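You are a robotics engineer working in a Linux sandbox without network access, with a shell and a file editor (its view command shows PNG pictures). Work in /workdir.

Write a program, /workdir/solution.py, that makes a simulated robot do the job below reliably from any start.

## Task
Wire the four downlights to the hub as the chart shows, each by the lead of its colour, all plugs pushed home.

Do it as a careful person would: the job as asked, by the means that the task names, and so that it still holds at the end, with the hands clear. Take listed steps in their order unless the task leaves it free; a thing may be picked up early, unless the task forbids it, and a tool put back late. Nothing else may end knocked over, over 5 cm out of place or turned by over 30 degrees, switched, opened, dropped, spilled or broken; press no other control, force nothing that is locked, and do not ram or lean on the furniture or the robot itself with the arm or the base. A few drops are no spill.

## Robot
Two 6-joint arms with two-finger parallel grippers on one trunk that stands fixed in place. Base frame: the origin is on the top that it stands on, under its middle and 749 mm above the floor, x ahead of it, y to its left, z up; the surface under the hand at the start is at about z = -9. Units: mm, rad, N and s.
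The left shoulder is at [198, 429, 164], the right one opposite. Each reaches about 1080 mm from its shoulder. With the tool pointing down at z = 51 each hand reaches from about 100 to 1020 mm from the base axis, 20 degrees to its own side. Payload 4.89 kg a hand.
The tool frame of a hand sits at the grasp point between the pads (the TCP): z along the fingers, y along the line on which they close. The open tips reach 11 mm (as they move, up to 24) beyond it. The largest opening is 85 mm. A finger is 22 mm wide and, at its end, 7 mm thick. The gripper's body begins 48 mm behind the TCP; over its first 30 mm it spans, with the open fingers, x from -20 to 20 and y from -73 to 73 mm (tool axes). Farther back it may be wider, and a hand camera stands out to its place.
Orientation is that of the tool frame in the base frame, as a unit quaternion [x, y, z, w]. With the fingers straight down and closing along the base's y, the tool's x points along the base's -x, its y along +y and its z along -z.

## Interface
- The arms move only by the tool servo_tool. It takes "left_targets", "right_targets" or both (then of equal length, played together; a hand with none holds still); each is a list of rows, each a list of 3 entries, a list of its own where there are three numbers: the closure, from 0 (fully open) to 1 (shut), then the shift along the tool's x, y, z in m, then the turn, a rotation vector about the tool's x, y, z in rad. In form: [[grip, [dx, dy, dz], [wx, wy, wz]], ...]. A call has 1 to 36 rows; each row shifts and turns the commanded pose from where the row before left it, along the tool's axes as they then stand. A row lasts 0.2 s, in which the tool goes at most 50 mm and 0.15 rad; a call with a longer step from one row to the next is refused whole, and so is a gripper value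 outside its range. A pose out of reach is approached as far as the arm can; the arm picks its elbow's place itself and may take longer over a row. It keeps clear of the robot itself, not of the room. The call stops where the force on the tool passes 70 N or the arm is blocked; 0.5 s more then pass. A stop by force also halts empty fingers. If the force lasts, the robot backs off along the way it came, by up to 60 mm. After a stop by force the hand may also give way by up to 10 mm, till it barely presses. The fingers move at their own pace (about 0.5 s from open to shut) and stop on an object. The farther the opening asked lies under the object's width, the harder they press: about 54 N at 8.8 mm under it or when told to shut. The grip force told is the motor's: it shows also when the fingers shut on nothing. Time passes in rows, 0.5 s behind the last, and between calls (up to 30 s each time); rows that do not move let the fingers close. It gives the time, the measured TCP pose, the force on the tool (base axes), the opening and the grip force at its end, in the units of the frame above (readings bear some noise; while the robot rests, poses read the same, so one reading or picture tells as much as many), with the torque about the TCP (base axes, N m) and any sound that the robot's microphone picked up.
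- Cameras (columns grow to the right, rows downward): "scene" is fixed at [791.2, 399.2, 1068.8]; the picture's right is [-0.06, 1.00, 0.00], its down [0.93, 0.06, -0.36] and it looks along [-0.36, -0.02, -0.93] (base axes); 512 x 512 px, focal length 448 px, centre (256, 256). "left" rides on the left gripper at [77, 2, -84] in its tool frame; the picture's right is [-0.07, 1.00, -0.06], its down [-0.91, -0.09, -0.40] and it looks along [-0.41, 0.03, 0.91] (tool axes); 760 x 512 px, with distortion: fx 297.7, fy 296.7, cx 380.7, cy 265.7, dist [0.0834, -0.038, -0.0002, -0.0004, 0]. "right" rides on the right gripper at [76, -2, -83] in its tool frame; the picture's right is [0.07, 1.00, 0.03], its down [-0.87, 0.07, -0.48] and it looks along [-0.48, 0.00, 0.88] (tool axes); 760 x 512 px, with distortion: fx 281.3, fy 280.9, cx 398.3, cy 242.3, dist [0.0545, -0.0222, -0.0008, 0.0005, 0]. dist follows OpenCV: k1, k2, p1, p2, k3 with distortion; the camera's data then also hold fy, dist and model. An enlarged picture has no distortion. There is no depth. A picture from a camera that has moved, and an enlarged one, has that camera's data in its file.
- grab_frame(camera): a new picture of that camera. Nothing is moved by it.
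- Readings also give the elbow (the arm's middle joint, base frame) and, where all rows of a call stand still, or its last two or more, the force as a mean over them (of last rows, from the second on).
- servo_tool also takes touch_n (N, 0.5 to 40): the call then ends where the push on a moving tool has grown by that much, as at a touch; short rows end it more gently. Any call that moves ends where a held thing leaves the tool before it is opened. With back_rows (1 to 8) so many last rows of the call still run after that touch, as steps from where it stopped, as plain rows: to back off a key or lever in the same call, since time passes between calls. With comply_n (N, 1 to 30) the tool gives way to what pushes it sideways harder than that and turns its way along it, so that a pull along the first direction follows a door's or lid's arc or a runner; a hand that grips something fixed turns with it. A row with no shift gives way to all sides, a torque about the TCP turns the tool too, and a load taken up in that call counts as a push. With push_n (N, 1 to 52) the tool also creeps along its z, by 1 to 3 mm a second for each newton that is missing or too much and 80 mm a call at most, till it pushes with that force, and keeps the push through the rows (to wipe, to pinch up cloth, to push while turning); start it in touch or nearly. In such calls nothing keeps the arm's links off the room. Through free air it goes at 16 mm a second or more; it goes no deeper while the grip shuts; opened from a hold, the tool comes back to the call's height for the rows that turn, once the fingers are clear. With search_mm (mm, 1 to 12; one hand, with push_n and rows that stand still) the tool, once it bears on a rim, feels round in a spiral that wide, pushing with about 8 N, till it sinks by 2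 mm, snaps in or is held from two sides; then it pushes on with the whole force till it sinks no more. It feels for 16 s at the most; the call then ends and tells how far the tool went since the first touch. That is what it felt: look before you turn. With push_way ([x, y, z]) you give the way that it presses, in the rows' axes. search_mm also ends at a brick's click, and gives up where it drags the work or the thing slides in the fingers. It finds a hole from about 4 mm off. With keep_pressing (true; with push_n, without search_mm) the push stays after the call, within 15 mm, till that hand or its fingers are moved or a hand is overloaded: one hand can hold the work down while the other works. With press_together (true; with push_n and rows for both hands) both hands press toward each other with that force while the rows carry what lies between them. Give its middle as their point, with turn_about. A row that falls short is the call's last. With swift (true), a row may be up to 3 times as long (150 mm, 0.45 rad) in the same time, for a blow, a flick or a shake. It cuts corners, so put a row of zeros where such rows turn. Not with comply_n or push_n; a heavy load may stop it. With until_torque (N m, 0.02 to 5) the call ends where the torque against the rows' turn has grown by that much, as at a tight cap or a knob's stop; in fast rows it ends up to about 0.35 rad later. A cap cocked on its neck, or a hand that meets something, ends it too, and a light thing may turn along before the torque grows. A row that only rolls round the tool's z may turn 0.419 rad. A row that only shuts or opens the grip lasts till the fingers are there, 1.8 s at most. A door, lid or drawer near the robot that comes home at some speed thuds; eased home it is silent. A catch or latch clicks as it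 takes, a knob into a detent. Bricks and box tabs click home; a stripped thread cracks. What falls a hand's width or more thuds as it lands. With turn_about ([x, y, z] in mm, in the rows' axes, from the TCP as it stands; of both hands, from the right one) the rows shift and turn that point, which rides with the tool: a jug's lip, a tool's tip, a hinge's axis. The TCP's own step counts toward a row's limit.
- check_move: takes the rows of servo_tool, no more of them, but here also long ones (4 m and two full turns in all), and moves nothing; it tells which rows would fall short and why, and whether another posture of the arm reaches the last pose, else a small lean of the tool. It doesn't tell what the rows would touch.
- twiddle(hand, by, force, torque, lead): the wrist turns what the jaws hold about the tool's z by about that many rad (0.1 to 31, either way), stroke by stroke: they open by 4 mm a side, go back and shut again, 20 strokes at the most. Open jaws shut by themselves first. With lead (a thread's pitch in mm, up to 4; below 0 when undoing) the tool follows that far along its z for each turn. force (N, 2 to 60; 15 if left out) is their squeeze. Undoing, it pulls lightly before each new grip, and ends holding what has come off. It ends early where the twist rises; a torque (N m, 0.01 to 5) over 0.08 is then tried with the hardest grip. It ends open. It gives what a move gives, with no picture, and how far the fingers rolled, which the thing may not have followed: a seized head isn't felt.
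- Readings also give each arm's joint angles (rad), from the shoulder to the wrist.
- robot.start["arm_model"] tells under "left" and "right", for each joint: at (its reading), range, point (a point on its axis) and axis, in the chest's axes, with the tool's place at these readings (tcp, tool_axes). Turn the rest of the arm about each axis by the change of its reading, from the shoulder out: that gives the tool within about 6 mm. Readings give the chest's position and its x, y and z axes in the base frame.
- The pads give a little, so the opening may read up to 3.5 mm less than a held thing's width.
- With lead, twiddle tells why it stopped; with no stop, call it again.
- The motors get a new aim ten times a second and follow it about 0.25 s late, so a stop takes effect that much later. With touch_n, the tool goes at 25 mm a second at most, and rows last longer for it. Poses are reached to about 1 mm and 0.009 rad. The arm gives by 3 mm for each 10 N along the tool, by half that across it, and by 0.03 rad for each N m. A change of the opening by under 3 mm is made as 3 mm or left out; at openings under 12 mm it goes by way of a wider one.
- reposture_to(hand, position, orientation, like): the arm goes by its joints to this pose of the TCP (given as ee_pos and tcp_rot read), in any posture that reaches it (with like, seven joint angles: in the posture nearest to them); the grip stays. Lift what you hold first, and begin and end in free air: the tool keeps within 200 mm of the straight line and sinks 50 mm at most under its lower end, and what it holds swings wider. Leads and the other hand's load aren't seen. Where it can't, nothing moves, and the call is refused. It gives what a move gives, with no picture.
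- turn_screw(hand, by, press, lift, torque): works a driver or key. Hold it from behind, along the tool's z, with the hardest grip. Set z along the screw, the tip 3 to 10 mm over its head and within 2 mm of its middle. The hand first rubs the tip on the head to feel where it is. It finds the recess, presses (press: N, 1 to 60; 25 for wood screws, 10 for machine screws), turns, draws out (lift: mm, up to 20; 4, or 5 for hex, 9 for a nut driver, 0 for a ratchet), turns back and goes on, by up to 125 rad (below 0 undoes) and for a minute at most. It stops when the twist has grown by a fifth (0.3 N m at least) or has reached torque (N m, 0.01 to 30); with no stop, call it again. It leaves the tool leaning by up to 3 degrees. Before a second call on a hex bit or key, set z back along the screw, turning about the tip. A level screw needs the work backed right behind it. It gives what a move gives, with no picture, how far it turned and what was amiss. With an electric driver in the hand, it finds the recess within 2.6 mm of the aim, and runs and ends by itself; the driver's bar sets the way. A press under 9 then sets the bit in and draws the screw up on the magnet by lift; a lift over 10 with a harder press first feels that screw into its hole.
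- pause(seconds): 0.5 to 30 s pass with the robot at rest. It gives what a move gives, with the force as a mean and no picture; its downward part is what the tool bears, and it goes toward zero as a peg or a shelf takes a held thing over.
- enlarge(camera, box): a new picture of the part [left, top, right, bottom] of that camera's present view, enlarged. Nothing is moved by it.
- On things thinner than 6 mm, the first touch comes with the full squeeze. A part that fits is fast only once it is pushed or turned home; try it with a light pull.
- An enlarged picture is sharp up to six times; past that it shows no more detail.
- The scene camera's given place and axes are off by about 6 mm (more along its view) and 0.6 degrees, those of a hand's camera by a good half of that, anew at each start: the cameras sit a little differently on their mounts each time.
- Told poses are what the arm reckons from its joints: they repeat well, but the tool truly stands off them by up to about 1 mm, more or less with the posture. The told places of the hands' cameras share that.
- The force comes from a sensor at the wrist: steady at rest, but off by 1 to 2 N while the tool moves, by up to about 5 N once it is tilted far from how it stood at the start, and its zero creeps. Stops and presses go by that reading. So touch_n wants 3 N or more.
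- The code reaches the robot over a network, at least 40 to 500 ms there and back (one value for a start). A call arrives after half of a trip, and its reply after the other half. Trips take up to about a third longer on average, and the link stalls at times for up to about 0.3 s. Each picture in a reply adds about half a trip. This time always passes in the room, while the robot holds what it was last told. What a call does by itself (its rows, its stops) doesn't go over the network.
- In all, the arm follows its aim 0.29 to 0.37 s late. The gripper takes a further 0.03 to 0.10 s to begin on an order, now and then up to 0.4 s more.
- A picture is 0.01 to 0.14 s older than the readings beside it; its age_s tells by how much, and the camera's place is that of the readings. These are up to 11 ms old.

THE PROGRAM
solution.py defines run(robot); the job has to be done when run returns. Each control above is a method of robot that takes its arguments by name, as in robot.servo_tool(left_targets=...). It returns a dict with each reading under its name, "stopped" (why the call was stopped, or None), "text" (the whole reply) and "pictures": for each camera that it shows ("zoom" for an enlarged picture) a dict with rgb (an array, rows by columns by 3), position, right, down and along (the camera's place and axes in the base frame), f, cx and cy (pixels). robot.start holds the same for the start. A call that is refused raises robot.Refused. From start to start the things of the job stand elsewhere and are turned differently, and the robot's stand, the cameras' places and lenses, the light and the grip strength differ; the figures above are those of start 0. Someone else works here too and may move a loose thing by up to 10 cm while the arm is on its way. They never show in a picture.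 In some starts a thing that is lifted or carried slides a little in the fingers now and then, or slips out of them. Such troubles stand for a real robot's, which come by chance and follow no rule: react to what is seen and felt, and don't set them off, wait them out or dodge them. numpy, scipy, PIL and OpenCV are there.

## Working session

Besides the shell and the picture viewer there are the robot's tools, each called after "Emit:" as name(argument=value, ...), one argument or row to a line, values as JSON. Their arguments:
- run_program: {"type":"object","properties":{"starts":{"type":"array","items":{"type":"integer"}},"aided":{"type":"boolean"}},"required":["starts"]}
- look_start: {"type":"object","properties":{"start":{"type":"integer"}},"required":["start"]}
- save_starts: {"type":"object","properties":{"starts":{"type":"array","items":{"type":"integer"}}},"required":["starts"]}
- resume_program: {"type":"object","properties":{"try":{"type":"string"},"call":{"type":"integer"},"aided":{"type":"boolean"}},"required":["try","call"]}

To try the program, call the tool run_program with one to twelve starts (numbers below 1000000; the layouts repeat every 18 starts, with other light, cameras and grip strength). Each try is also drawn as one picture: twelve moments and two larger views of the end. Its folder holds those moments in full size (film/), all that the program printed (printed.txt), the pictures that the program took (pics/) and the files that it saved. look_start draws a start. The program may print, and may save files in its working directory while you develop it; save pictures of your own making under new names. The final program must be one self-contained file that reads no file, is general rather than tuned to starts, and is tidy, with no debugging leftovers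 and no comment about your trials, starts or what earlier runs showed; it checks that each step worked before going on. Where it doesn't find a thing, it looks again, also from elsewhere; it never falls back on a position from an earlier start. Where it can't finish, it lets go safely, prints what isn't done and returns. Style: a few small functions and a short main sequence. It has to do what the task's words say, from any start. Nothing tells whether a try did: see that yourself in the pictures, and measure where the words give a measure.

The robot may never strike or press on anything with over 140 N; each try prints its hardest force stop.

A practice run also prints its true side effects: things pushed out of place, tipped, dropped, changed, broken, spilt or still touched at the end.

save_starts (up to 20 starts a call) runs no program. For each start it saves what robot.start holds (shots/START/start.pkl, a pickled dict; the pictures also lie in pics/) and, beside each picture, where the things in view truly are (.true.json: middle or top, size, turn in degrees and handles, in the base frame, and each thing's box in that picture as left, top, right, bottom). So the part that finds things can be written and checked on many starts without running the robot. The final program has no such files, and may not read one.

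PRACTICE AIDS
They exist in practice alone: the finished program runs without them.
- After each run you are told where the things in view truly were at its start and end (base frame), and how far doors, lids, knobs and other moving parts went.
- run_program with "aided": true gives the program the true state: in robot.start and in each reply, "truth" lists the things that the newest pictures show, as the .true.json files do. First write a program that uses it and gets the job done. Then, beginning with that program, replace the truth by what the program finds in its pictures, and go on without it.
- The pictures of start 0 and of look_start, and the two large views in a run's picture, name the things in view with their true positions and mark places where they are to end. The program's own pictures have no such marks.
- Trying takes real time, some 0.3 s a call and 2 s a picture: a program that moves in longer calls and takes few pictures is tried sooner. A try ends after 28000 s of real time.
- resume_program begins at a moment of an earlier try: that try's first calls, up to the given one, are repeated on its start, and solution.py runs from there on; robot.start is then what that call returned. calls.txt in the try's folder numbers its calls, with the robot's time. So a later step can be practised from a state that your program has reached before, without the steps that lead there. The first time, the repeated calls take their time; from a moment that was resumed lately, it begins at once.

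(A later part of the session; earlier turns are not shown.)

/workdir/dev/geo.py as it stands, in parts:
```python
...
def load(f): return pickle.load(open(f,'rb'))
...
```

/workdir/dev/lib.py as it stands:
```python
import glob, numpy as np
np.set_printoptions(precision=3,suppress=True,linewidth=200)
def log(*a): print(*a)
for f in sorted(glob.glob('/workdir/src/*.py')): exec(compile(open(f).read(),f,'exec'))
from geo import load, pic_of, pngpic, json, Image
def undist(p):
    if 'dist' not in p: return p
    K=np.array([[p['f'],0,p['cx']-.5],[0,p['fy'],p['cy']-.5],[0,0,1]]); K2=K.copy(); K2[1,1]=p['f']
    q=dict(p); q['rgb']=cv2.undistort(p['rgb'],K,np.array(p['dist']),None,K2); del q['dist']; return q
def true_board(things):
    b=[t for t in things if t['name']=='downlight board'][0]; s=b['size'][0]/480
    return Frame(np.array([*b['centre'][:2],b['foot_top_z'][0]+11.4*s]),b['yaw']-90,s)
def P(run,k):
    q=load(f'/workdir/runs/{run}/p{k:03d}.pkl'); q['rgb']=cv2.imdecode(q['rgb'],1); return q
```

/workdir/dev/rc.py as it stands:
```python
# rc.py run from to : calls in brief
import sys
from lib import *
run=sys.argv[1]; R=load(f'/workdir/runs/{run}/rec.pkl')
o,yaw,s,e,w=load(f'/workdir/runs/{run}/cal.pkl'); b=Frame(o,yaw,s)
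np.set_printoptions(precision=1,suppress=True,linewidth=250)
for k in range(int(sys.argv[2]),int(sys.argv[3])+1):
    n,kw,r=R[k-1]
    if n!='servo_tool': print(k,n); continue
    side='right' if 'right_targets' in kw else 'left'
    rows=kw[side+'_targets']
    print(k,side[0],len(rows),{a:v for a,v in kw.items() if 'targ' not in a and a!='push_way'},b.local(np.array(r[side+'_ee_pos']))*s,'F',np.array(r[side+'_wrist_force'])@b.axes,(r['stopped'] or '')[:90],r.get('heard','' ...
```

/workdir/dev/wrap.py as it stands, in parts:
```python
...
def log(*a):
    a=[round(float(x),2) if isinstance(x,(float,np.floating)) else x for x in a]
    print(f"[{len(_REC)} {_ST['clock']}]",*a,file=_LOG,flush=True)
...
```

```bash
cd /workdir && cat src/a_head.py src/d_grasp.py src/e_arm.py
```

```text
"""Wire four downlights to their hub as the chart shows.

The right hand holds the board down; the left hand looks, picks each plug and
pushes it home. Lengths are in mm, angles in degrees unless said otherwise.
"""
import itertools
from collections import Counter
from contextlib import contextmanager
from dataclasses import dataclass, replace
from functools import cache, cached_property

import cv2
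import numpy as np
from scipy import ndimage
from scipy.optimize import least_squares
from scipy.spatial.transform import Rotation
from scipy.special import ndtr

UP = np.array([0.0, 0.0, 1.0])
COLOURS = ("blue", "yellow", "red", "green")
VIVID = np.float32([0.28, 0.3, 0.38, 0.21])    # from where on each stands out from grey

# The board's build at scale 1, from the middle of its top face:
# x towards its front, y along the row from light A to light D, z up.
BOARD_HALF, BOARD_THICK = (155.0, 240.0), 11.0
SOCKET_Y = {"A": -200, "B": -120.75, "1": -54.2, "2": -18.1, "3": 18.1, "4": 54.2, "C": 120.75, "D": 200}
FACE_X, SOCKET_Z, HUB_TOP = -37.2, 26.0, 50.7
LAMPS = np.array([[-113.5, SOCKET_Y[name], HUB_TOP] for name in "ABCD"])
LENS_R, BEZEL_R, RIM_R = 19.0, 25.0, 37.5
# Hub and connector boxes as (back x, from y, to y).
HUB = (-103, -79.5, 79.5)
BOXES = [(-66, y - 22.5, y + 22.5) for y in LAMPS[:, 1]]
# Where the other hand holds the board down for each socket: nearly in line with the push.
HOLD_SPOTS = {"A": (-120, -231), "B": (-113, -168), "1": (-82, -120), "2": (-113, -88),
              "3": (-88, -40), "4": (-88, -5), "C": (-88, 58), "D": (-82, 120)}

# A plug at scale 1, from the middle of its body, x towards the barrel.
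BODY_HALF, BODY_SIDE, BARREL, SLEEVE = 13.0, 6.0, 9.0, 10.0

FINGERTIP = 24.0    # how far the nearly shut fingers reach beyond the TCP
FOLDED = 275.0      # a wrist nearer than this to the arm's base has no room left for a push


class Failed(Exception):
    """A step did not work out."""


# ---------------------------------------------------------------- grasps

# What it costs to lean the hand ahead and aside; from AWKWARD on, a grasp only serves to shift a plug.
LEANS = {0: 0, -15: 1.5, -30: 5, 15: 5}
ROLLS = {0: 0, 10: 1, -10: 1, 20: 5, -20: 5, 30: 8, -30: 8}
AWKWARD = 5


@dataclass
class Grasp:
    spot: np.ndarray
    pose: np.ndarray
    opening: float
    cost: float
    firm: bool


@cache
def finger_points(opening):
    """Points on both fingers, in tool axes."""
    rise = np.array([0, 6, 12, 18, 20, 27, 34, 41, 47, 54, 62, 72])
    thick = np.interp(rise, [18, 20, 47, 72], [7.5, 14, 32, 50])
    wide = np.interp(rise, [18, 20, 47], [11, 13.5, 19.5])
    return np.concatenate([np.column_stack([along * wide, side * (opening / 2 + thick), FINGERTIP - rise])
                           for along in (-1, -0.5, 0, 0.5, 1) for side in (-1, 1)] +
                          [np.column_stack([along * wide, side * (opening + thick) / 2, FINGERTIP - rise])
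                           for along in (-1, 1) for side in (-1, -0.6, 0.6, 1)])


def grasp_spots(view, colour, plug):
    """Where a lead's end may be taken, as (spot, on_body, cost): on the plug, or else along the cable."""
    for along, cost in ((-2, 0), (1, 0.5), (-7, 0.5), (-12, 2)):
        yield replace(plug, origin=plug.world([along, 0, 0]), roll=0), True, cost
    spot, bends = Frame(plug.world([-20, 0, 0]), plug.yaw), np.arange(-40, 41, 4)
    for step in range(9):
        behind = np.array([spot.world(-7 * turn(bend)[:, 0]) for bend in bends])
        own = view.sample(view.colours, behind[None])[0, :, COLOURS.index(colour)]
        bend = own @ bends / (own.sum() + 0.5)
        spot = Frame(spot.world(-7 * turn(bend)[:, 0]), spot.yaw + bend)
        if own.max() > 0.5:
            yield spot, False, 6 + 0.2 * step


def clutter(view, colour, plug, spot, points):
    """Where on a 1 mm grid round a spot other cables and other plugs lie."""
    seen, rgb = view.sample(view.colours, points), view.sample(view.rgb, points)
    seen[(rgb.argmax(-1) == 0) & (rgb[..., 0] < 0.85 * np.median(rgb[..., 0]))] = 0    # shadows on the wood
    itself = outside_outline(view, plug, view.project(points).reshape(-1, 2)).reshape(seen.shape[:2]) < 2.5
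    seen[itself | (np.abs(spot.local(points)[..., 1]) < 4), COLOURS.index(colour)] = 0
    bulky = cv2.morphologyEx(seen, cv2.MORPH_OPEN, cv2.getStructuringElement(cv2.MORPH_ELLIPSE, (7, 7)))
    return seen.max(-1), bulky.max(-1)


def grasps_at(view, board, colour, plug, spot, on_body, arm):
    """The ways to take a lead at a spot that keep the fingers off the fittings."""
    yaw = arm.within_wrist(np.array([*spot.origin, spot.yaw, 0, 0]))[3]
    width = (2 * BODY_SIDE * plug.scale if on_body else 7) + 0.4 * abs(wrap(yaw - spot.yaw))
    slope = spot.pitch if abs(spot.pitch) > 3 else 0.0
    around = grid(np.arange(-20, 21), np.arange(-32, 33), 0)[:, :, 0]
    cables, plugs = clutter(view, colour, plug, spot, spot.origin + around @ turn(yaw).T)
    for (play, aside), narrow in {(9, 0): 0, (5, 0): 0.5, (5, 1): 0.7, (5, -1): 0.7}.items():
        out = np.where(np.abs(around[..., 0]) <= 12, np.abs(around[..., 1] - aside) - (width + play) / 2, np.inf)
        between, beneath = out < 0, (out > -0.5) & (out < 8.5)
        floor = board.origin[2] + (4.5 if on_body and cables[beneath].sum() > 4 else 1)
        crowding = 120 * cables[between].mean() + 15 * cables[beneath].mean() + 0.6 * plugs[beneath].sum()
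        for (lean, leaning), (roll, rolling) in itertools.product(LEANS.items(), ROLLS.items()):
            pose = arm.within_wrist(np.array([*spot.world([0, aside, 0]), yaw, np.clip(slope + lean, -40, 40), roll]))
            axes = tool_axes(pose)
            fingers = pose[:3] + (finger_points(width + play) - [0, 0, FINGERTIP]) @ axes.T
            room = fingers[:, 2] - floor + BOARD_THICK * (beyond_edge(board, fingers) > 2)
            sink = min(BODY_SIDE * plug.scale if on_body else 20, room.min() / -axes[2, 2])
            if (sink > -2 or not on_body) and not in_fittings(board, fingers + sink * axes[:, 2], 1.5).any():
                yield Grasp(spot.origin, shifted(pose, (sink - FINGERTIP) * axes[:, 2]), width + play,
                            narrow + crowding + leaning + rolling, on_body and max(leaning, rolling) < AWKWARD)


def plan_grasp(view, board, colour, plug, arm, tried):
    """The best way to take a plug, shunning the spots tried before, or None."""
    best = None
    for spot, on_body, cost in grasp_spots(view, colour, plug):
        extra = cost + 4 * sum(np.linalg.norm(spot.origin - place) < 4 for place in tried)
        if best and best.cost <= extra:
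            continue
        for grasp in grasps_at(view, board, colour, plug, spot, on_body, arm):
            if not best or grasp.cost + extra < best.cost:
                best = replace(grasp, cost=grasp.cost + extra)
    return best


# ---------------------------------------------------------------- the arms

class Arm:
    """One arm, driven through poses [x, y, z, yaw, pitch, roll] (see tool_axes)."""

    def __init__(self, robot, side):
        self.robot, self.side, self.reply = robot, side, robot.start
        self.opening = 85.0
        self.heard = ""
        model = robot.start["arm_model"][side]
        self.base = np.array(model["point"][0])
        self.offset = abs(np.subtract(model["tcp"], self.base) @ model["axis"][1])
        self.pose = self.measured

    def __getitem__(self, name):
        return np.array(self.reply[f"{self.side}_{name}"], float)

    @property
    def measured(self):
        axes = Rotation.from_quat(self["tcp_rot"]).as_matrix() * [1, -1, -1]
        yaw, pitch, roll = Rotation.from_matrix(axes).as_euler("ZYX", degrees=True)
        joints = np.degrees(self["joint angles"])
        wound = 180 + (joints[-1] - joints[0]) * (1 if self.side == "left" else -1)
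        return np.array([*self["ee_pos"], wound + wrap(yaw - wound), pitch, roll])

    def wrist(self, pose):
        """Where the wrist is at a pose, seen from above and from the arm's base."""
        return (pose[:3] - 240 * tool_axes(pose)[:, 2] - self.base)[:2]

    def within_wrist(self, pose, unwind=True):
        """The pose with its yaw brought into the left wrist's range there, if need be by a full turn."""
        wrist = self.wrist(pose)
        middle = 180 + heading(wrist) + np.degrees(np.arcsin(min(1, self.offset / np.linalg.norm(wrist))))
        twist = 20 + wrap(pose[3] - middle - 20) if unwind else pose[3] - middle
        return np.array([*pose[:3], middle + np.clip(twist, -168, 171), *pose[4:]])

    def move(self, *poses, opening=None, step=45.0, **options):
        """Go through the poses; tells whether the arm got to the end unstopped."""
        self.opening = self.opening if opening is None else opening
        path = [self.pose]
        for pose in poses:
            change = np.asarray(pose, float) - path[-1]
            count = np.ceil(max(1, np.linalg.norm(change[:3]) / step, np.abs(change[3:]).sum() / 8.4))
            path.extend(np.linspace(path[-1], pose, int(count) + 1)[1:])
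        return all(self.play(path[i:i + 37], options) for i in range(0, len(path) - 1, 36))

    def play(self, path, options):
        """One servo call along the path."""
        rows = [[1 - self.opening / 85, ((b - a)[:3] @ tool_axes(a) / 1000).tolist(),
                 Rotation.from_matrix(tool_axes(a).T @ tool_axes(b)).as_rotvec().tolist()]
                for a, b in zip(path, path[1:])]
        self.reply = self.robot.servo_tool(**{f"{self.side}_targets": rows}, **options)
        self.heard += str(self.reply.get("heard", ""))
        miss = self.measured - path[-1]
        strayed = np.linalg.norm(miss[:3]) > 2.5 or np.abs(miss[3:]).max() > 1
        if self.reply["stopped"] or set(options) - {"touch_n"}:
            self.pose = self.measured
        elif np.linalg.norm(self["wrist_force"]) > 8:
            self.pose = path[-1]
        else:
            self.pose = path[-1] + (1 if strayed else 0.3) * miss
        return not self.reply["stopped"]

    def shift(self, vector, **options):
        return self.move(shifted(self.pose, vector), **options)

    def grip(self, opening):
        self.move(self.pose, opening=opening)
        return float(self["grip_width"])


class Holder(Arm):
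    """The arm that keeps the board from sliding."""

    @staticmethod
    def over(board, spot=(-120, -285), lift=20):
        """The hand, leaning in along the row of lights, with its fingertips over a spot."""
        pose = np.array([*board.world([*spot, HUB_TOP]), board.yaw + 270, 40, 0])
        return shifted(pose, lift * UP - tool_axes(pose) @ [11, 0, FINGERTIP])

    def wait_beside(self, board):
        self.move(self.over(board, lift=190), self.over(board), opening=0)

    @contextmanager
    def pressing(self, board, spot):
        """Keep the board pressed down at a spot on its fittings."""
        above = self.over(board, spot, 16)
        try:
            self.move(above, shifted(above, -10 * UP))
            if np.linalg.norm((self.measured - above)[:2]) > 5 or self.shift(-14 * UP, step=3, touch_n=4):
                raise Failed("the other hand found no hold on the board")
            self.move(*[self.pose] * 8, push_n=50, push_way=(-UP @ tool_axes(self.pose)).tolist(), keep_pressing=True)
            log("hold", self["wrist_force"] @ board.axes)  # DEV
            yield
        finally:
            self.shift(35 * UP, step=7)
            self.move([*self.pose[:2], *above[2:]], self.over(board))


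class Eye:
    """The camera on an arm's hand."""

    def __init__(self, arm):
        self.arm = arm
        view, axes = View(arm.robot.start["pictures"][arm.side]), tool_axes(arm.measured)
        self.lens = view
        self.place, self.axes = (view.position - arm["ee_pos"]) @ axes, axes.T @ view.axes
        self.error, self.white, self.vivid = np.zeros(6), np.ones(3), VIVID

    def pose_for(self, position, yaw, pitch=0.0):
        """The tool pose that puts the camera at position."""
        pose = np.array([*position, yaw, pitch, 0])
        return self.arm.within_wrist(shifted(pose, -tool_axes(pose) @ self.place))

    def look(self, points):
        """An enlarged view of the part of the room that holds the points."""
        pose = self.arm.measured
        ahead = ((np.reshape(points, (-1, 3)) - pose[:3]) @ tool_axes(pose) - self.place) @ self.axes
        pixels = self.lens.centre + self.lens.f * ahead[:, :2] / np.maximum(ahead[:, 2:], 1)
        return View(enlarge(self.arm.robot, self.arm.side, pixels), self.error, self.white, self.vivid)


def enlarge(robot, camera, pixels):
    """An enlarged picture of the box round the pixels."""
    size = np.array(robot.start["pictures"][camera]["rgb"].shape[1::-1])
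    low = np.clip(pixels.min(0), 0, size - 60)
    high = np.clip(pixels.max(0), low + 60, size)
    return robot.enlarge(camera=camera, box=[int(v) for v in (*low, *high)])["pictures"]["zoom"]
```

```bash
cd /workdir && export PYTHONPATH=dev:$PYTHONPATH && cat dev/lg.sh; ls runs/021_start184; sh dev/lg.sh 021_start184 | awk '/=== plug D/{f=1} f' | cut -c1-170 | head -120
```

```text
# brief log
grep -vE " found | push |survey|hold \[|stopped in row . \(right|stopped in row [0-9]+ \(right|carried|choices" /workdir/runs/$1/log.txt | cut -c1-${2:-165}
cal.pkl
calls.txt
film
film.png
fits.pkl
log.txt
p004.pkl
p008.pkl
p010.pkl
p012.pkl
p014.pkl
p016.pkl
p018.pkl
p020.pkl
p023.pkl
p025.pkl
p027.pkl
p029.pkl
p034.pkl
p056.pkl
p058.pkl
p060.pkl
p065.pkl
p100.pkl
p102.pkl
p104.pkl
p109.pkl
p129.pkl
p131.pkl
p133.pkl
p138.pkl
p159.pkl
p161.pkl
p163.pkl
p168.pkl
p190.pkl
p192.pkl
p194.pkl
p199.pkl
p220.pkl
p222.pkl
p224.pkl
p229.pkl
p249.pkl
p251.pkl
p253.pkl
p258.pkl
p277.pkl
p279.pkl
p281.pkl
p286.pkl
p288.pkl
p290.pkl
p295.pkl
p297.pkl
p299.pkl
p304.pkl
p306.pkl
p308.pkl
p313.pkl
p315.pkl
p317.pkl
p322.pkl
p324.pkl
p326.pkl
p331.pkl
p333.pkl
p335.pkl
p344.pkl
p346.pkl
p348.pkl
p353.pkl
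p375.pkl
p377.pkl
p379.pkl
p381.pkl
pics
printed.txt
rec.pkl
solution.py
start.pkl
[249 407.6] === plug D red
[253 412.5] inspect red [ 82.31 160.84   5.94] [83.11  0.46 -8.8 ] 0.0 true [-0.65 -0.03 -0.16] tilt 90
[253 412.5] grasp [-2.15 -2.98 19.22] [0. 0. 0.] 20.81 0.0 True
[255 417.4] down 0.19 [-0.39 -0.33  0.19 -0.    0.13  0.32] [-0.3  0.  -0.2] 20.4
[256 418.5] gripped 12.0 [  2.01  -0.   -19.25] 0.65 [-0.3  0.2 -0.4]
[258 424.7] held red [ 10.38 199.62  59.89] [179.72   0.56   0.02] 0.01 [0.13 0.4  0.46] hook 0.0 12.0 true [-0.04 -0.28 -0.24] tilt 91
[275 452.1] FAILED the plug didn't go into socket D
[277 454.6] === plug D red
[281 458.5] inspect red [ 14.74 198.28   6.68] [158.99   8.47  -7.31] 0.0 true [0.31 0.08 1.12] tilt 81
[281 458.5] grasp [-2.   -2.55 19.87] [0.   8.47 0.  ] 20.81 0.0 True
[283 462.8]   > left hand out of reach, approached as far as the arm can: row 2 (row 2: the arm would meet the robot's body; s
[283 462.8] down 21.33 [-2.7  -1.25 21.13 -0.11 -0.04 -0.02] [-0.7  0.  -0.3] 20.4
[284 463.8] FAILED something is in the way of the red lead
[286 466.3] === plug D red
[290 470.5] inspect red [ 14.43 198.23   8.19] [158.98   8.24  -6.32] 0.0 true [ 0.04 -0.07 -0.37] tilt 81
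[290 470.5] grasp [-7.   -2.02 18.28] [0.   8.24 0.  ] 20.81 0.5 True
[292 475.3]   > left hand out of reach, approached as far as the arm can: row 2 (row 2: the arm would meet the robot's body; s
[292 475.3] down 13.89 [-1.83 -1.05 13.73  0.14  0.26  0.13] [-0.2  0.2  0.4] 20.4
[293 476.4] FAILED something is in the way of the red lead
[295 478.9] === plug D red
[299 482.9] inspect red [ 14.75 198.22   6.8 ] [158.92   8.14  -7.3 ] 0.0 true [0.34 0.04 0.99] tilt 81
[299 482.9] grasp [-12.    -2.34  18.28] [0.   8.14 0.  ] 20.81 2.0 True
[301 487.8]   > left hand out of reach, approached as far as the arm can: row 2 (row 2: the arm would meet the robot's body; s
[301 487.8] down 6.47 [-0.7   0.29  6.47  0.09 -0.1   0.12] [0.  0.5 0. ] 20.4
[302 488.7] FAILED something is in the way of the red lead
[304 491.2] === plug D red
[308 495.1] inspect red [ 14.47 197.86   5.99] [158.93   8.12  -7.81] 0.0 true [ 0.21 -0.4   1.8 ] tilt 81
[308 495.1] grasp [-2.   -2.81 20.49] [0.   8.12 0.  ] 20.81 4.0 True
[310 499.6]   > left hand out of reach, approached as far as the arm can: row 2 (row 2: the arm would meet the robot's body; s
[310 499.6] down 18.73 [-1.97 -1.49 18.57  0.07  0.28  0.1 ] [-0.3  0.8  0.2] 20.4
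[311 500.5] FAILED something is in the way of the red lead
[313 503.0] === plug D red
[317 507.0] inspect red [ 14.65 198.32   7.07] [159.     8.57  -7.2 ] 0.0 true [0.22 0.09 0.73] tilt 81
[317 507.0] grasp [-7.   -2.37 18.75] [0.   8.57 0.  ] 20.81 4.5 True
[319 511.5]   > left hand out of reach, approached as far as the arm can: row 2 (row 2: the arm would meet the robot's body; s
[319 511.5] down 16.16 [-2.45 -1.39 15.91  0.   -0.03  0.01] [-0.4  0.9 -0.2] 20.4
[320 512.4] FAILED something is in the way of the red lead
[322 514.9] === plug D red
[326 519.1] inspect red [ 14.75 198.38   6.96] [158.99   8.87  -7.14] 0.0 true [0.29 0.18 0.84] tilt 81
[326 519.1] grasp [-12.    -2.29  18.25] [0.   8.87 0.  ] 20.81 6.0 True
[328 523.9]   > left hand out of reach, approached as far as the arm can: row 2 (row 2: the arm would meet the robot's body; s
[328 523.9] down 13.5 [-1.87 -0.9  13.34  0.01  0.25  0.05] [0.  0.6 0. ] 20.4
[329 524.8] FAILED something is in the way of the red lead
[331 527.3] === plug D red
[335 531.3] inspect red [ 14.45 199.16   6.66] [158.6    8.05  -7.29] 0.0 true [ 0.22 -0.04  1.13] tilt 81
[335 531.3] grasp [-29.28  -1.94  14.66] [0.53 0.   0.  ] 16.0 6.0 False
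[337 536.3] down -0.01 [ 0.4   0.48 -0.01 -0.01 -0.03  0.11] [-0.3  0.1  0.1] 15.6
[338 537.4] gripped 6.5 [ 27.06   0.   -19.  ] 0.0 [-0.2  0.2  0.2]
[342 543.7] FAILED the red plug has to be taken anew
[344 546.1] === plug D red
[348 550.1] inspect red [ 40.15 189.69   7.02] [159.26   8.16  -7.55] 0.0 true [-0.5  -0.29  0.78] tilt 81
[348 550.1] grasp [-7.   -2.49 18.77] [0.   8.16 0.  ] 20.81 0.5 True
[350 555.2] down -0.03 [ 0.38 -0.69 -0.03 -0.26 -0.2  -0.02] [-0.4  0.5  0.3] 20.8
[351 556.6] gripped 12.0 [  6.79  -0.   -18.52] 0.2 [-0.5  0.4  0.4]
[353 560.8] held red [ 10.31 199.7   60.69] [179.8    0.98   0.16] 0.01 [-0.05 -0.15  0.73] hook 0.0 12.0 true [-0.32  0.38 -0.03] tilt 89
[367 579.5]   > heard: snap
[377 595.3] verify C [-0.75 -0.9  -0.  ] 0.01
[377 595.3] verify D [-0.89 -0.82  0.  ] 0.03
[379 598.0] verify 1 [-0.72 -0.36  0.  ] 0.0
[379 598.0] verify 2 [-0.98 -0.81  0.  ] 0.0
[379 598.0] verify 3 [-1.25 -0.22  0.  ] 0.0
[379 598.0] verify 4 [-0.5  -1.09  0.  ] 0.02
[381 600.0] verify A [-0.98 -0.86  0.  ] 0.01
[381 600.0] verify B [-0.39 -0.79  0.  ] 0.02
[384 607.6] cpu 17.84
```

```bash
cd /workdir && export PYTHONPATH=dev:$PYTHONPATH && awk '/=== plug D/{f=1} f' runs/021_start184/log.txt | grep -E "push|hold|heard|FAILED|out of reach|carried|survey" | cut -c1-330 | head -32; echo ...; tail -32 runs/021_start184/log.txt | cut -c1-200; grep -m3 -i "board" runs/021_start184/log.txt | cut -c1-250
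```

```text
[257 424.7] carried [ 0.26  0.47 -0.3 ]
[262 434.3] hold [-15.99   1.39  50.1 ]
[264 436.1]   push 7.9 [ 8.75 -0.3   0.57] [ 2.77 -0.7   1.6 ] 
[265 437.0]   push 5.4 [ 7.48 -0.17  0.87] [ 7.6  -0.76  0.8 ] 
[266 437.9]   push 2.9 [ 7.06 -0.13  1.17] [17.25 -0.88 -1.5 ] 
[267 438.8]   push 0.4 [ 6.84 -0.18  1.37] [25.63  1.19 -3.9 ] 
[275 452.1] FAILED the plug didn't go into socket D
[277 454.6] survey [ True  True  True  True] [ 0.2  -0.51  0.19 -0.43  0.17 -0.12  0.14 -0.08]
[283 462.8]   > left hand out of reach, approached as far as the arm can: row 2 (row 2: the arm would meet the robot's body; s
[284 463.8] FAILED something is in the way of the red lead
[286 466.3] survey [ True  True  True  True] [-0.03 -0.14  0.02 -0.07  0.23  0.04  0.27 -0.01]
[292 475.3]   > left hand out of reach, approached as far as the arm can: row 2 (row 2: the arm would meet the robot's body; s
[293 476.4] FAILED something is in the way of the red lead
[295 478.9] survey [ True  True  True  True] [-0.1  -0.29 -0.04 -0.17  0.16  0.03  0.2   0.  ]
[301 487.8]   > left hand out of reach, approached as far as the arm can: row 2 (row 2: the arm would meet the robot's body; s
[302 488.7] FAILED something is in the way of the red lead
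[304 491.2] survey [ True  True  True  True] [ 0.18 -0.07  0.19  0.06  0.28  0.28  0.31  0.29]
[310 499.6]   > left hand out of reach, approached as far as the arm can: row 2 (row 2: the arm would meet the robot's body; s
[311 500.5] FAILED something is in the way of the red lead
[313 503.0] survey [ True  True  True  True] [ 0.01 -0.04  0.05  0.02  0.18  0.17  0.2   0.14]
[319 511.5]   > left hand out of reach, approached as far as the arm can: row 2 (row 2: the arm would meet the robot's body; s
[320 512.4] FAILED something is in the way of the red lead
[322 514.9] survey [ True  True  True  True] [-0.3  -0.17 -0.29 -0.06 -0.19  0.16 -0.15  0.15]
[328 523.9]   > left hand out of reach, approached as far as the arm can: row 2 (row 2: the arm would meet the robot's body; s
[329 524.8] FAILED something is in the way of the red lead
[331 527.3] survey [ True  True  True  True] [ 2.01 -1.55  1.63 -1.43  0.54 -1.52  0.16 -1.72]
[342 543.7] FAILED the red plug has to be taken anew
[344 546.1] survey [ True  True  True  True] [-1.73  1.45 -1.37  1.55 -0.24  1.78  0.14  1.79]
[352 560.8] carried [-0.29  0.67  0.2 ]
[357 570.4] hold [-18.87   0.33  50.3 ]
[359 572.2]   push 7.9 [8.66 0.09 0.69] [ 1.32 -0.35 -0.1 ] 
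[360 573.1]   push 5.4 [7.3  0.02 0.59] [ 7.73  1.28 -0.1 ] 
...
[344 546.1]  found red [([41.0, 191.0], 160, 0.96), ([-27.0, 18.0], 180, 0.79), ([48.0, -11.0], -40, 0.52), ([16.0, 14.0], -10, 0.51), ([67.0, -4.0], -100, 0.48), ([69.0, 63.0], 90, 0.47)]
[344 546.1] choices [(20.0, 'D')]
[344 546.1] === plug D red
[348 550.1] inspect red [ 40.15 189.69   7.02] [159.26   8.16  -7.55] 0.0 true [-0.5  -0.29  0.78] tilt 81
[348 550.1] grasp [-7.   -2.49 18.77] [0.   8.16 0.  ] 20.81 0.5 True
[350 555.2] down -0.03 [ 0.38 -0.69 -0.03 -0.26 -0.2  -0.02] [-0.4  0.5  0.3] 20.8
[351 556.6] gripped 12.0 [  6.79  -0.   -18.52] 0.2 [-0.5  0.4  0.4]
[352 560.8] carried [-0.29  0.67  0.2 ]
[353 560.8] held red [ 10.31 199.7   60.69] [179.8    0.98   0.16] 0.01 [-0.05 -0.15  0.73] hook 0.0 12.0 true [-0.32  0.38 -0.03] tilt 89
[356 568.1]   > stopped in row 5 (right hand): the force on the tool changed by as much as was asked; the commanded pose now l
[357 570.4] hold [-18.87   0.33  50.3 ]
[359 572.2]   push 7.9 [8.66 0.09 0.69] [ 1.32 -0.35 -0.1 ] 
[360 573.1]   push 5.4 [7.3  0.02 0.59] [ 7.73  1.28 -0.1 ] 
[361 574.0]   push 2.9 [ 6.8  -0.    0.89] [14.61  1.87 -1.2 ] 
[362 574.9]   push 0.4 [6.66 0.01 1.09] [21.18  1.42 -3.2 ] 
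[363 575.8]   push -2.1 [3.91 0.22 0.39] [22.03  0.7  -2.5 ] 
[364 576.7]   push -4.6 [3.27 0.21 0.59] [30.16  0.24 -2.4 ] 
[365 577.7]   push -7.1 [3.47 0.12 0.59] [34.36  0.31 -0.7 ] 
[366 578.6]   push -9.6 [0.74 0.46 0.59] [34.9  -1.31 -0.7 ] 
[367 579.5]   > heard: snap
[367 579.5]   push -12.1 [-1.28  0.24  0.39] [39.23  0.03 -1.5 ] snap
[368 580.8]   push 0 [-4.29  0.61  0.59] [41.65  2.92 -2.5 ] more
[375 593.0] survey [ True  True  True  True] [-0.32 -0.89 -1.05 -0.89 -3.26 -1.   -4.   -1.09]
[377 595.3] verify C [-0.75 -0.9  -0.  ] 0.01
[377 595.3] verify D [-0.89 -0.82  0.  ] 0.03
[379 598.0] verify 1 [-0.72 -0.36  0.  ] 0.0
[379 598.0] verify 2 [-0.98 -0.81  0.  ] 0.0
[379 598.0] verify 3 [-1.25 -0.22  0.  ] 0.0
[379 598.0] verify 4 [-0.5  -1.09  0.  ] 0.02
[381 600.0] verify A [-0.98 -0.86  0.  ] 0.01
[381 600.0] verify B [-0.39 -0.79  0.  ] 0.02
[384 607.6] cpu 17.84
[20 31.6] board [475.49 285.     9.31] 50.13 0.98 err [ 3.01  4.69  2.94  0.04  0.06 -0.01] white [1.07 0.98 0.96] [0.28 0.39 0.38 0.21] ([475.0, 285.0, 28.0], 140.0, [474.0, 306.0, 61.0])
```

```bash
cd /workdir && grep -l "would meet the robot" runs/*/log.txt; grep -c "out of reach" runs/01[89]*/log.txt runs/02*/log.txt | grep -v ":0"
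```

```text
runs/010_start3/log.txt
runs/011_start8/log.txt
runs/021_start184/log.txt
runs/018_start13/log.txt:1
runs/018_start6/log.txt:1
runs/021_start184/log.txt:6
runs/021_start186/log.txt:1
runs/021_start193/log.txt:1
```

```bash
cd /workdir && export PYTHONPATH=dev:$PYTHONPATH && grep -h "out of reach" runs/021_start184/log.txt runs/021_start186/log.txt runs/021_start193/log.txt runs/018_start13/log.txt runs/018_start6/log.txt | cut -c1-250 | tail -5; python dev/rc.py 021_start184 281 284; python - <<'E'
import pickle,numpy as np
s=pickle.load(open('runs/021_start184/start.pkl','rb'))
m=s['arm_model']['left']
print({k:(np.round(v,2).tolist() if k!='x' else v) for k,v in m.items()})
r=pickle.load(open('runs/021_start184/rec.pkl','rb'))
print(type(r), len(r)); 
for i in (282,283,284):
    print(str(r[i])[:1500]); print()
E
```

```text
[328 523.9]   > left hand out of reach, approached as far as the arm can: row 2 (row 2: the arm would meet the robot's body; s
[279 572.3]   > right hand out of reach, approached as far as the arm can: row 4 (row 4: joint 3 at its end (1 is at the shoul
[314 618.4]   > right hand out of reach, approached as far as the arm can: row 5 (row 5: joint 3 at its end (1 is at the shoul
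[275 468.2]   > right hand out of reach, approached as far as the arm can: row 6 (row 6: joint 3 at its end (1 is at the shoul
[268 507.7]   > right hand out of reach, approached as far as the arm can: row 5 (row 5: joint 3 at its end (1 is at the shoul
281 enlarge
282 l 4 {} [ -2.2 198.3  90.4] F [ 0.6  0.1 -0.3]  
283 l 2 {'touch_n': 7} [  4.6 196.4  47.5] F [-0.4  0.5 -0.3]  
284 l 1 {} [  0.5 198.   77.1] F [ 0.1  0.5 -1.1]  Traceback (most recent call last):
  File "<stdin>", line 4, in <module>
    return _wrapfunc(a, 'round', decimals=decimals, out=out)
    return _wrapit(obj, method, *args, **kwds)
    result = getattr(arr, method)(*args, **kwds)
numpy._core._exceptions._UFuncOutputCastingError: Cannot cast ufunc 'multiply' output from dtype('float64') to dtype('bool') with casting rule 'same_kind'
```

```bash
cd /workdir && cat > dev/pushes.py <<'E'
import glob,re,sys,numpy as np
import matplotlib; matplotlib.use('Agg')
E
python -c "import matplotlib" 2>&1; cat > dev/pushes.py <<'E'
import glob,re,sys,numpy as np
rows=[]
for pat in sys.argv[1:]:
  for f in sorted(glob.glob(f'runs/{pat}/log.txt')):
    cur=[];sock=None;scale=1
    def flush():
        global cur
        if cur: rows.append((f.split('/')[1],sock,scale,cur))
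        cur=[]
    for l in open(f):
        if '] board [' in l: scale=float(l.split(']')[2].split()[1])
        if '=== plug' in l: flush(); sock=l.split()[4]
        m=re.search(r'push (\S+) \[(.*?)\] \[(.*?)\] ?(.*)',l)
        if m and 'more' not in l:
            if float(m[1])>7: flush()
            cur.append((float(m[2].split()[0]),np.linalg.norm([float(x) for x in m[3].split()]),'snap' in m[4]))
    flush()
print(len(rows))
for run,s,sc,c in rows:
    ok=c[-1][2]
    marg=max(F-np.interp(t,[4,9*sc-1.5],[52,18]) for t,F,_ in c if t>2.5)
    if not ok or marg>-9: print(run,s,sc,ok,' '.join(f'{t:.1f}/{F:.0f}' for t,F,_ in c))
E
python dev/pushes.py '01[2-9]_*' '02*'
```

```text
Traceback (most recent call last):
  File "<string>", line 1, in <module>
    import matplotlib
ModuleNotFoundError: No module named 'matplotlib'
653
012_start10 B 1.11 False 8.8/1 8.5/6 8.4/12 8.0/20
012_start10 1 1.11 True 10.4/4 9.3/9 6.5/8 5.0/12 3.1/12 0.7/13
012_start10 B 1.11 False 9.3/1 8.9/6 8.8/15
012_start10 3 1.11 False 9.0/1 8.9/7 8.7/16
012_start10 3 1.11 False 8.8/1 8.5/5 8.2/11 7.7/20
012_start15 1 1.07 False 8.2/1 7.8/7 7.6/13 7.3/22
012_start15 2 1.07 True 9.1/1 8.1/5 7.8/12 6.7/19 4.4/19 4.2/26 2.4/27 -0.4/26
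012_start3 C 1.06 True 8.4/3 8.1/9 7.4/13 4.9/15 3.9/19 2.5/20 1.1/25 -1.2/27
012_start3 B 1.06 True 8.9/2 8.9/9 8.1/12 5.1/14 4.3/18 2.9/21 -0.2/21
012_start3 3 1.06 True 9.1/2 8.9/9 7.9/14 6.8/20 4.3/18 3.0/21 1.3/24 -0.7/27
012_start3 A 1.06 True 9.4/4 8.6/8 8.4/13 5.6/14 4.7/18 3.3/20 0.8/20
013_start0 A 1.01 False 9.0/0 7.5/7 5.5/9 4.8/12 3.4/16 3.2/23 3.1/31 3.1/36 1.7/38 -0.3/42 -0.3/47
013_start0 A 1.01 False 8.2/0 5.4/1 3.5/2 2.3/6 2.1/11 0.7/15 0.0/20 -0.1/26 -0.1/32 -0.2/41 -2.2/41
013_start0 A 1.01 False 8.5/0 5.7/1 3.3/1 3.1/8 3.0/14 2.8/21 2.7/28 2.5/33 2.2/41 0.7/44 0.6/49
013_start0 A 1.01 False 8.3/1 7.0/5 5.3/8 4.1/11 3.5/16 3.5/22 3.2/30 2.9/36 1.1/38 -0.7/41 -0.8/48
013_start0 A 1.01 False 8.0/0 5.8/1 4.3/5 2.9/8 1.9/11 0.4/14 0.2/22 -0.0/28 -0.2/35 -0.5/42 -3.1/41
013_start0 A 1.01 False 8.2/1 5.3/0 3.8/1 3.3/7 3.1/14 2.9/22 2.8/28 2.6/36 2.4/42 -5.6/28
013_start16 C 1.08 True 9.3/3 8.3/9 8.0/15 6.1/16 5.9/22 3.8/26 0.7/22
013_start16 2 1.08 False 9.6/2 8.6/7 7.3/11 5.9/15 5.7/22 4.3/25 3.7/31 3.3/39 3.1/46
013_start16 2 1.08 False 11.0/6 10.3/11 9.7/18
013_start16 2 1.08 False 10.4/5 10.0/12 9.2/17
013_start4 B 0.98 False 9.7/4 7.6/7 6.5/11 5.9/17 5.4/24 5.0/32 4.7/37 3.8/41 0.4/38 -0.1/47
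013_start4 B 0.98 False 7.5/1 5.4/3 4.5/9 2.8/12 1.8/16 1.6/22 1.2/28 0.9/33 -0.2/40 -0.6/45 -3.5/43
013_start4 B 0.98 False 7.8/1 5.1/1 3.7/4 3.5/11 3.2/17 3.2/25 2.9/31 2.6/37 2.0/42 -0.3/45 -1.6/49
014_start13 4 1.06 True 8.5/2 8.4/9 7.6/12 5.2/14 4.2/18 2.9/22 0.1/21
014_start16 2 1.08 True 9.3/3 8.2/9 7.5/15 5.7/19 5.5/26 3.8/27 3.3/34 3.1/41 0.2/38
014_start16 1 1.08 True 9.6/1 8.2/7 7.7/13 5.7/16 5.5/22 3.4/24 0.4/22
014_start16 4 1.08 True 8.5/1 7.4/5 6.8/11 6.7/20 6.4/27 3.1/23 -0.1/22
014_start17 3 1.14 True 9.9/2 8.8/9 6.2/8 5.1/10 4.0/14 0.5/13
014_start17 4 1.14 True 9.6/2 9.3/6 9.0/15 7.4/21 1.4/9 -0.7/10
014_start4 4 0.98 False 8.4/2 6.8/6 6.1/10 4.2/13 3.3/16 1.9/20 1.6/30 1.4/37 -0.4/39 -3.1/40 -3.4/47 -7.1/42
014_start4 4 0.98 False 8.5/1 5.3/1 3.7/1 0.6/2 0.5/10 0.4/16 0.2/25 0.1/36 -0.1/40 -0.3/48 -5.6/42
014_start4 4 0.98 False 7.7/1 5.1/1 2.8/2 0.6/1 -2.4/1 -4.3/3 -4.6/11 -4.7/17 -5.1/24
014_start4 1 0.98 False 8.2/1 7.5/7 7.4/12 7.1/20
014_start4 1 0.98 False 7.9/1 7.7/7 7.5/12 7.1/21
014_start4 1 0.98 False 8.2/1 7.5/7 7.3/14 7.2/20
014_start4 1 0.98 False 7.7/1 6.3/5 6.3/9 6.2/18 5.9/26 5.8/34 5.7/39 -1.6/26 -2.7/30 -3.0/38 -3.2/43 -10.6/28
014_start4 1 0.98 False 8.3/1 5.7/1 3.0/1 1.0/1 -0.4/6 -0.5/15 -0.8/23 -1.2/29 -2.5/31 -3.6/37 -5.4/38
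014_start4 1 0.98 False 7.7/0 5.5/1 2.7/1 0.7/0 -2.2/1 -4.7/1 -6.2/4
014_start5 B 1.05 False 9.9/4 9.7/11 9.6/16 9.0/25
014_start5 B 1.05 False 9.8/2 9.6/11 9.4/19 9.3/25
014_start5 B 1.05 False 9.8/4 9.7/11 9.4/19 9.5/25
014_start7 4 1.03 False 9.1/1 7.3/6 6.7/9 4.2/11 3.2/16 1.9/21 1.2/26 0.0/28 -1.5/32 -2.8/33 -5.8/32
014_start7 4 1.03 False 8.5/1 6.2/3 5.9/9 4.5/12 1.4/13 0.4/17 -0.3/23 -2.4/23 -2.7/28 -4.2/32 -5.2/36
014_start7 4 1.03 False 8.1/1 6.4/5 6.1/9 6.1/15 5.1/20 3.5/23 1.9/27 0.4/29 -4.9/22 -5.1/28
015_start16 2 1.08 True 9.5/4 9.0/10 8.4/15 6.4/17 5.9/23 4.4/26 3.7/34 3.6/40 3.4/47 -0.3/45
015_start16 B 1.08 True 9.0/2 8.0/7 6.7/10 5.8/14 5.5/22 3.7/24 3.1/29 3.2/35 2.8/43 -0.4/41
015_start9 A 1.13 True 9.5/2 8.7/9 8.2/14 5.5/13 4.7/17 3.8/22 0.0/18
018_start13 3 1.06 True 9.1/5 8.3/10 7.4/15 5.1/17 4.5/21 1.3/18
018_start16 1 1.08 True 9.2/1 8.1/6 7.7/14 5.4/16 5.2/22 3.5/22 0.6/21
018_start16 C 1.08 True 9.5/2 8.3/7 7.1/13 5.9/16 5.7/21 3.6/25 3.1/34 2.8/41 2.6/47 -1.1/45
018_start4 C 0.98 False 8.3/2 8.2/11 8.1/20
018_start4 C 0.98 False 8.4/3 8.4/10 8.3/19
018_start4 C 0.98 False 8.4/3 8.4/13 8.2/20
018_start4 C 0.98 False 8.7/3 8.6/13 8.5/20
018_start4 C 0.98 False 8.7/6 8.6/14 8.6/20
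018_start7 A 1.03 False 8.7/1 7.8/6 7.2/14 3.7/12 3.5/16 3.4/22 1.4/25 0.8/29 -0.7/31 -2.9/34 -4.5/36
019_start113 4 1.05 True 8.9/3 8.0/9 7.8/18 4.5/14 2.5/14 0.3/16
019_start127 4 1.13 True 9.3/1 8.4/6 8.0/17 7.8/23 4.2/19 4.0/27 2.4/30 -0.5/28
019_start127 D 1.13 False 9.3/1 7.9/4 5.9/10 5.2/14 4.1/19 4.1/19 4.1/18 4.1/18 4.1/18 4.1/18 4.1/18 4.1/18 4.0/18 4.0/18
019_start127 A 1.13 False 9.4/1 8.3/4 7.6/11 5.3/10 4.6/14 3.7/19 2.7/24 2.6/30 2.4/38 2.3/45 2.1/50 -1.6/48 -1.7/54
019_start127 D 1.13 False 9.3/1 7.7/4 5.7/8 4.6/14 3.8/20 3.7/20 3.7/20 3.7/20 3.7/20 3.7/20 3.7/20 3.7/20 3.7/17 3.7/17
019_start127 D 1.13 False 9.3/2 8.0/7 6.0/12 5.1/16 4.9/17 4.8/17 4.8/17 4.7/17 4.7/17 4.7/17 4.7/17 4.7/17 4.7/17 4.7/17
019_start127 D 1.13 False 9.4/1 7.5/5 5.7/9 4.8/13 4.2/16 4.1/16 4.1/16 4.1/15 4.1/16 4.1/16 4.1/15 4.1/15 4.1/15 4.1/15
019_start127 D 1.13 False 9.5/1 7.8/4 6.1/8 5.4/10 5.4/11 5.4/10 5.4/10 5.4/10 5.4/10 5.4/10 5.2/10 5.1/10 5.1/10 5.1/10
019_start127 D 1.13 False 9.3/1 7.7/6 6.6/9 5.4/14 4.7/16 4.7/16 4.7/17 4.4/16 4.4/16 4.4/16 4.4/16 4.4/16 4.4/16 4.4/16
019_start127 D 1.13 False 9.3/1 7.9/4 6.5/9 4.7/12 4.0/16 4.0/16 3.9/16 3.9/16 3.9/16 3.9/16 3.9/16 3.9/16 3.9/16 3.9/16
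019_start136 1 1.11 False 8.7/1 7.5/3 7.3/13 7.1/19 7.2/25 7.0/30
021_start184 1 0.98 False 8.8/3 7.7/8 7.5/15 7.3/21
021_start184 1 0.98 False 9.0/5 8.7/13 8.6/19
021_start184 1 0.98 True 8.7/4 7.9/8 7.1/15 6.9/21 4.8/22 4.2/28 3.9/36 1.8/36 -0.5/37
021_start184 C 0.98 True 8.3/2 7.5/8 6.9/13 5.3/16 5.2/21 3.5/25 0.5/24
021_start184 D 0.98 False 8.8/3 7.5/8 7.1/17 6.8/26
021_start184 D 0.98 True 8.7/1 7.3/8 6.8/15 6.7/21 3.9/22 3.3/30 3.5/34 0.7/35 -1.3/39
021_start186 D 1.12 True 8.8/1 7.8/5 7.1/11 7.0/16 6.8/26 3.0/19 2.6/29 0.1/28 -2.7/27
021_start193 4 1.06 False 8.9/2 7.7/7 7.1/12 6.2/18 4.6/20 4.0/26 3.1/30 2.7/37 1.6/39 1.2/49 -2.0/45 -2.2/51 -5.3/50 -5.4/58
```

```bash
cd /workdir && export PYTHONPATH=dev:$PYTHONPATH && cat dev/rc.py; python - <<'E'
import pickle,numpy as np
s=pickle.load(open('runs/021_start184/start.pkl','rb'))
m=s['arm_model']['left']
for k,v in m.items(): print(k,v)
r=pickle.load(open('runs/021_start184/rec.pkl','rb'))
print(type(r), len(r)); 
for i in (282,):
    print(str(r[i])[:2500]); print()
E
```

```text
# rc.py run from to : calls in brief
import sys
from lib import *
run=sys.argv[1]; R=load(f'/workdir/runs/{run}/rec.pkl')
o,yaw,s,e,w=load(f'/workdir/runs/{run}/cal.pkl'); b=Frame(o,yaw,s)
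np.set_printoptions(precision=1,suppress=True,linewidth=250)
for k in range(int(sys.argv[2]),int(sys.argv[3])+1):
    n,kw,r=R[k-1]
    if n!='servo_tool': print(k,n); continue
    side='right' if 'right_targets' in kw else 'left'
    rows=kw[side+'_targets']
    print(k,side[0],len(rows),{a:v for a,v in kw.items() if 'targ' not in a and a!='push_way'},b.local(np.array(r[side+'_ee_pos']))*s,'F',np.array(r[side+'_wrist_force'])@b.axes,(r['stopped'] or '')[:90],r.get('heard',''))
at [-1.30551, -0.22393, 0.0, 1.80764, 1.58371, 1.57062, -1.30533]
range [[-2.96706, 2.96706], [-1.65806, 1.95477], [0.0, 0.0], [0.03491, 2.86234], [-1.15192, 4.76475], [-2.96706, 2.96706], [-3.05433, 3.05433]]
point [[60.0, 420.0, 0.0], [193.2, 383.8, 0.0], [193.2, 383.8, 0.0], [42.0, 327.1, 414.4], [144.8, 705.4, 409.4], [267.3, 672.1, 409.4], [293.6, 768.6, 309.4]]
axis [[0.0, 0.0, -1.0], [-0.965, 0.2622, 0.0], [0.0, 0.0, 0.0], [-0.965, 0.2622, 0.0], [0.965, -0.2622, 0.0], [0.2622, 0.965, 0.0001], [-0.0002, -0.0001, 1.0]]
slides [False, False, False, False, False, False, False]
tcp [293.6, 768.6, 167.3]
tool_axes [[-1.0, -0.0002, -0.0002], [-0.0002, 1.0, 0.0001], [0.0002, 0.0001, -1.0]]
<class 'list'> 384
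('servo_tool', {'left_targets': [[np.float64(0.7552068249933149), [-6.188221189663228e-05, 6.837340139736057e-05, 0.032471104658187804], [-5.321939807484966e-05, 0.00018191139358457215, -0.00026717077233102846]], [np.float64(0.7552068249933149), [-6.780710931521986e-05, 6.662798435723801e-05, 0.03247109645455138], [-5.317079524087059e-05, 0.00018191496020660586, -0.000267175592338864]]], 'touch_n': 7}, {'stopped': None, 'text': "clock: 462.8\nleft_ee_pos: [327.7, 414.5, 56.8]\nleft_tcp_rot: [-0.255, 0.964, 0.019, 0.071]\nleft_wrist_force: [-0.7, 0.0, -0.3]\nleft_torque: [0.01, -0.09, -0.02]\nleft_grip_width: 20.4\nleft_grip_force: 0.1\nleft_joint angles: [-0.503, -0.48, 0.0, 2.773, 2.442, 1.573, 0.017]\nleft_elbow: [-108.0, 319.8, 541.0]\nleft hand out of reach, approached as far as the arm can: row 2 (row 2: the arm would meet the robot's body; short by 22.0 mm and 0.0 rad)\nright_ee_pos: [619.7, 7.9, 104.6]\nright_tcp_rot: [0.885, -0.318, -0.321, -0.113]\nright_wrist_force: [-0.9, -0.5, 0.0]\nright_torque: [0.06, -0.09, -0.05]\nright_grip_width: 0.0\nright_grip_force: 61.7\nright_joint angles: [0.274, 0.745, 0.0, 1.197, 1.494, 1.019, -2.307]\nright_elbow: [335.9, -334.9, 476.0]\nleft joints allow a turn about the tool's z of: [2.967, -2.967]\nchest position: [0.0, -0.2, 164.1]\nchest axes: [[1.0, 0.0, 0.0], [0.0, 1.0, 0.0], [0.0, 0.0, 1.0]]", 'clock': 462.8, 'left_ee_pos': [327.7, 414.5, 56.8], 'left_tcp_rot': [-0.255, 0.964, 0.019, 0.071], 'left_wrist_force': [-0.7, 0.0, -0.3], 'left_torque': [0.01, -0.09, -0.02], 'left_grip_width': 20.4, 'left_grip_force': 0.1, 'left_joint angles': [-0.503, -0.48, 0.0, 2.773, 2.442, 1.573, 0.017], 'left_elbow': [-108.0, 319.8, 541.0], 'left hand out of reach, approached as far as the arm can': "row 2 (row 2: the arm would meet the robot's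 body; short by 22.0 mm and 0.0 rad)", 'right_ee_pos': [619.7, 7.9, 104.6], 'right_tcp_rot': [0.885, -0.318, -0.321, -0.113], 'right_wrist_force': [-0.9, -0.5, 0.0], 'right_torque': [0.06, -0.09, -0.05], 'right_grip_width': 0.0, 'right_grip_force': 61.7, 'right_joint angles': [0.274, 0.745, 0.0, 1.197, 1.494, 1.019, -2.307], 'right_elbow': [335.9, -334.9, 476.0], "left joints allow a turn about the tool's z of": [2.967, -2.967], 'chest position': [0.0, -0.2, 164.1], 'chest axes': [[1.0, 0.0, 0.0], [0.0, 1.0, 0.0], [0.0, 0.0, 1.0]], 'truth': [{'name': 'blue lead', 'centre': [523.0, 284.0, 24.0], 'corners': [[470.0, 310.0, 24.0], [562.0, 204.0, 34.0], [575.0, 225.0, 32.0], [497.0, 344.0,
```

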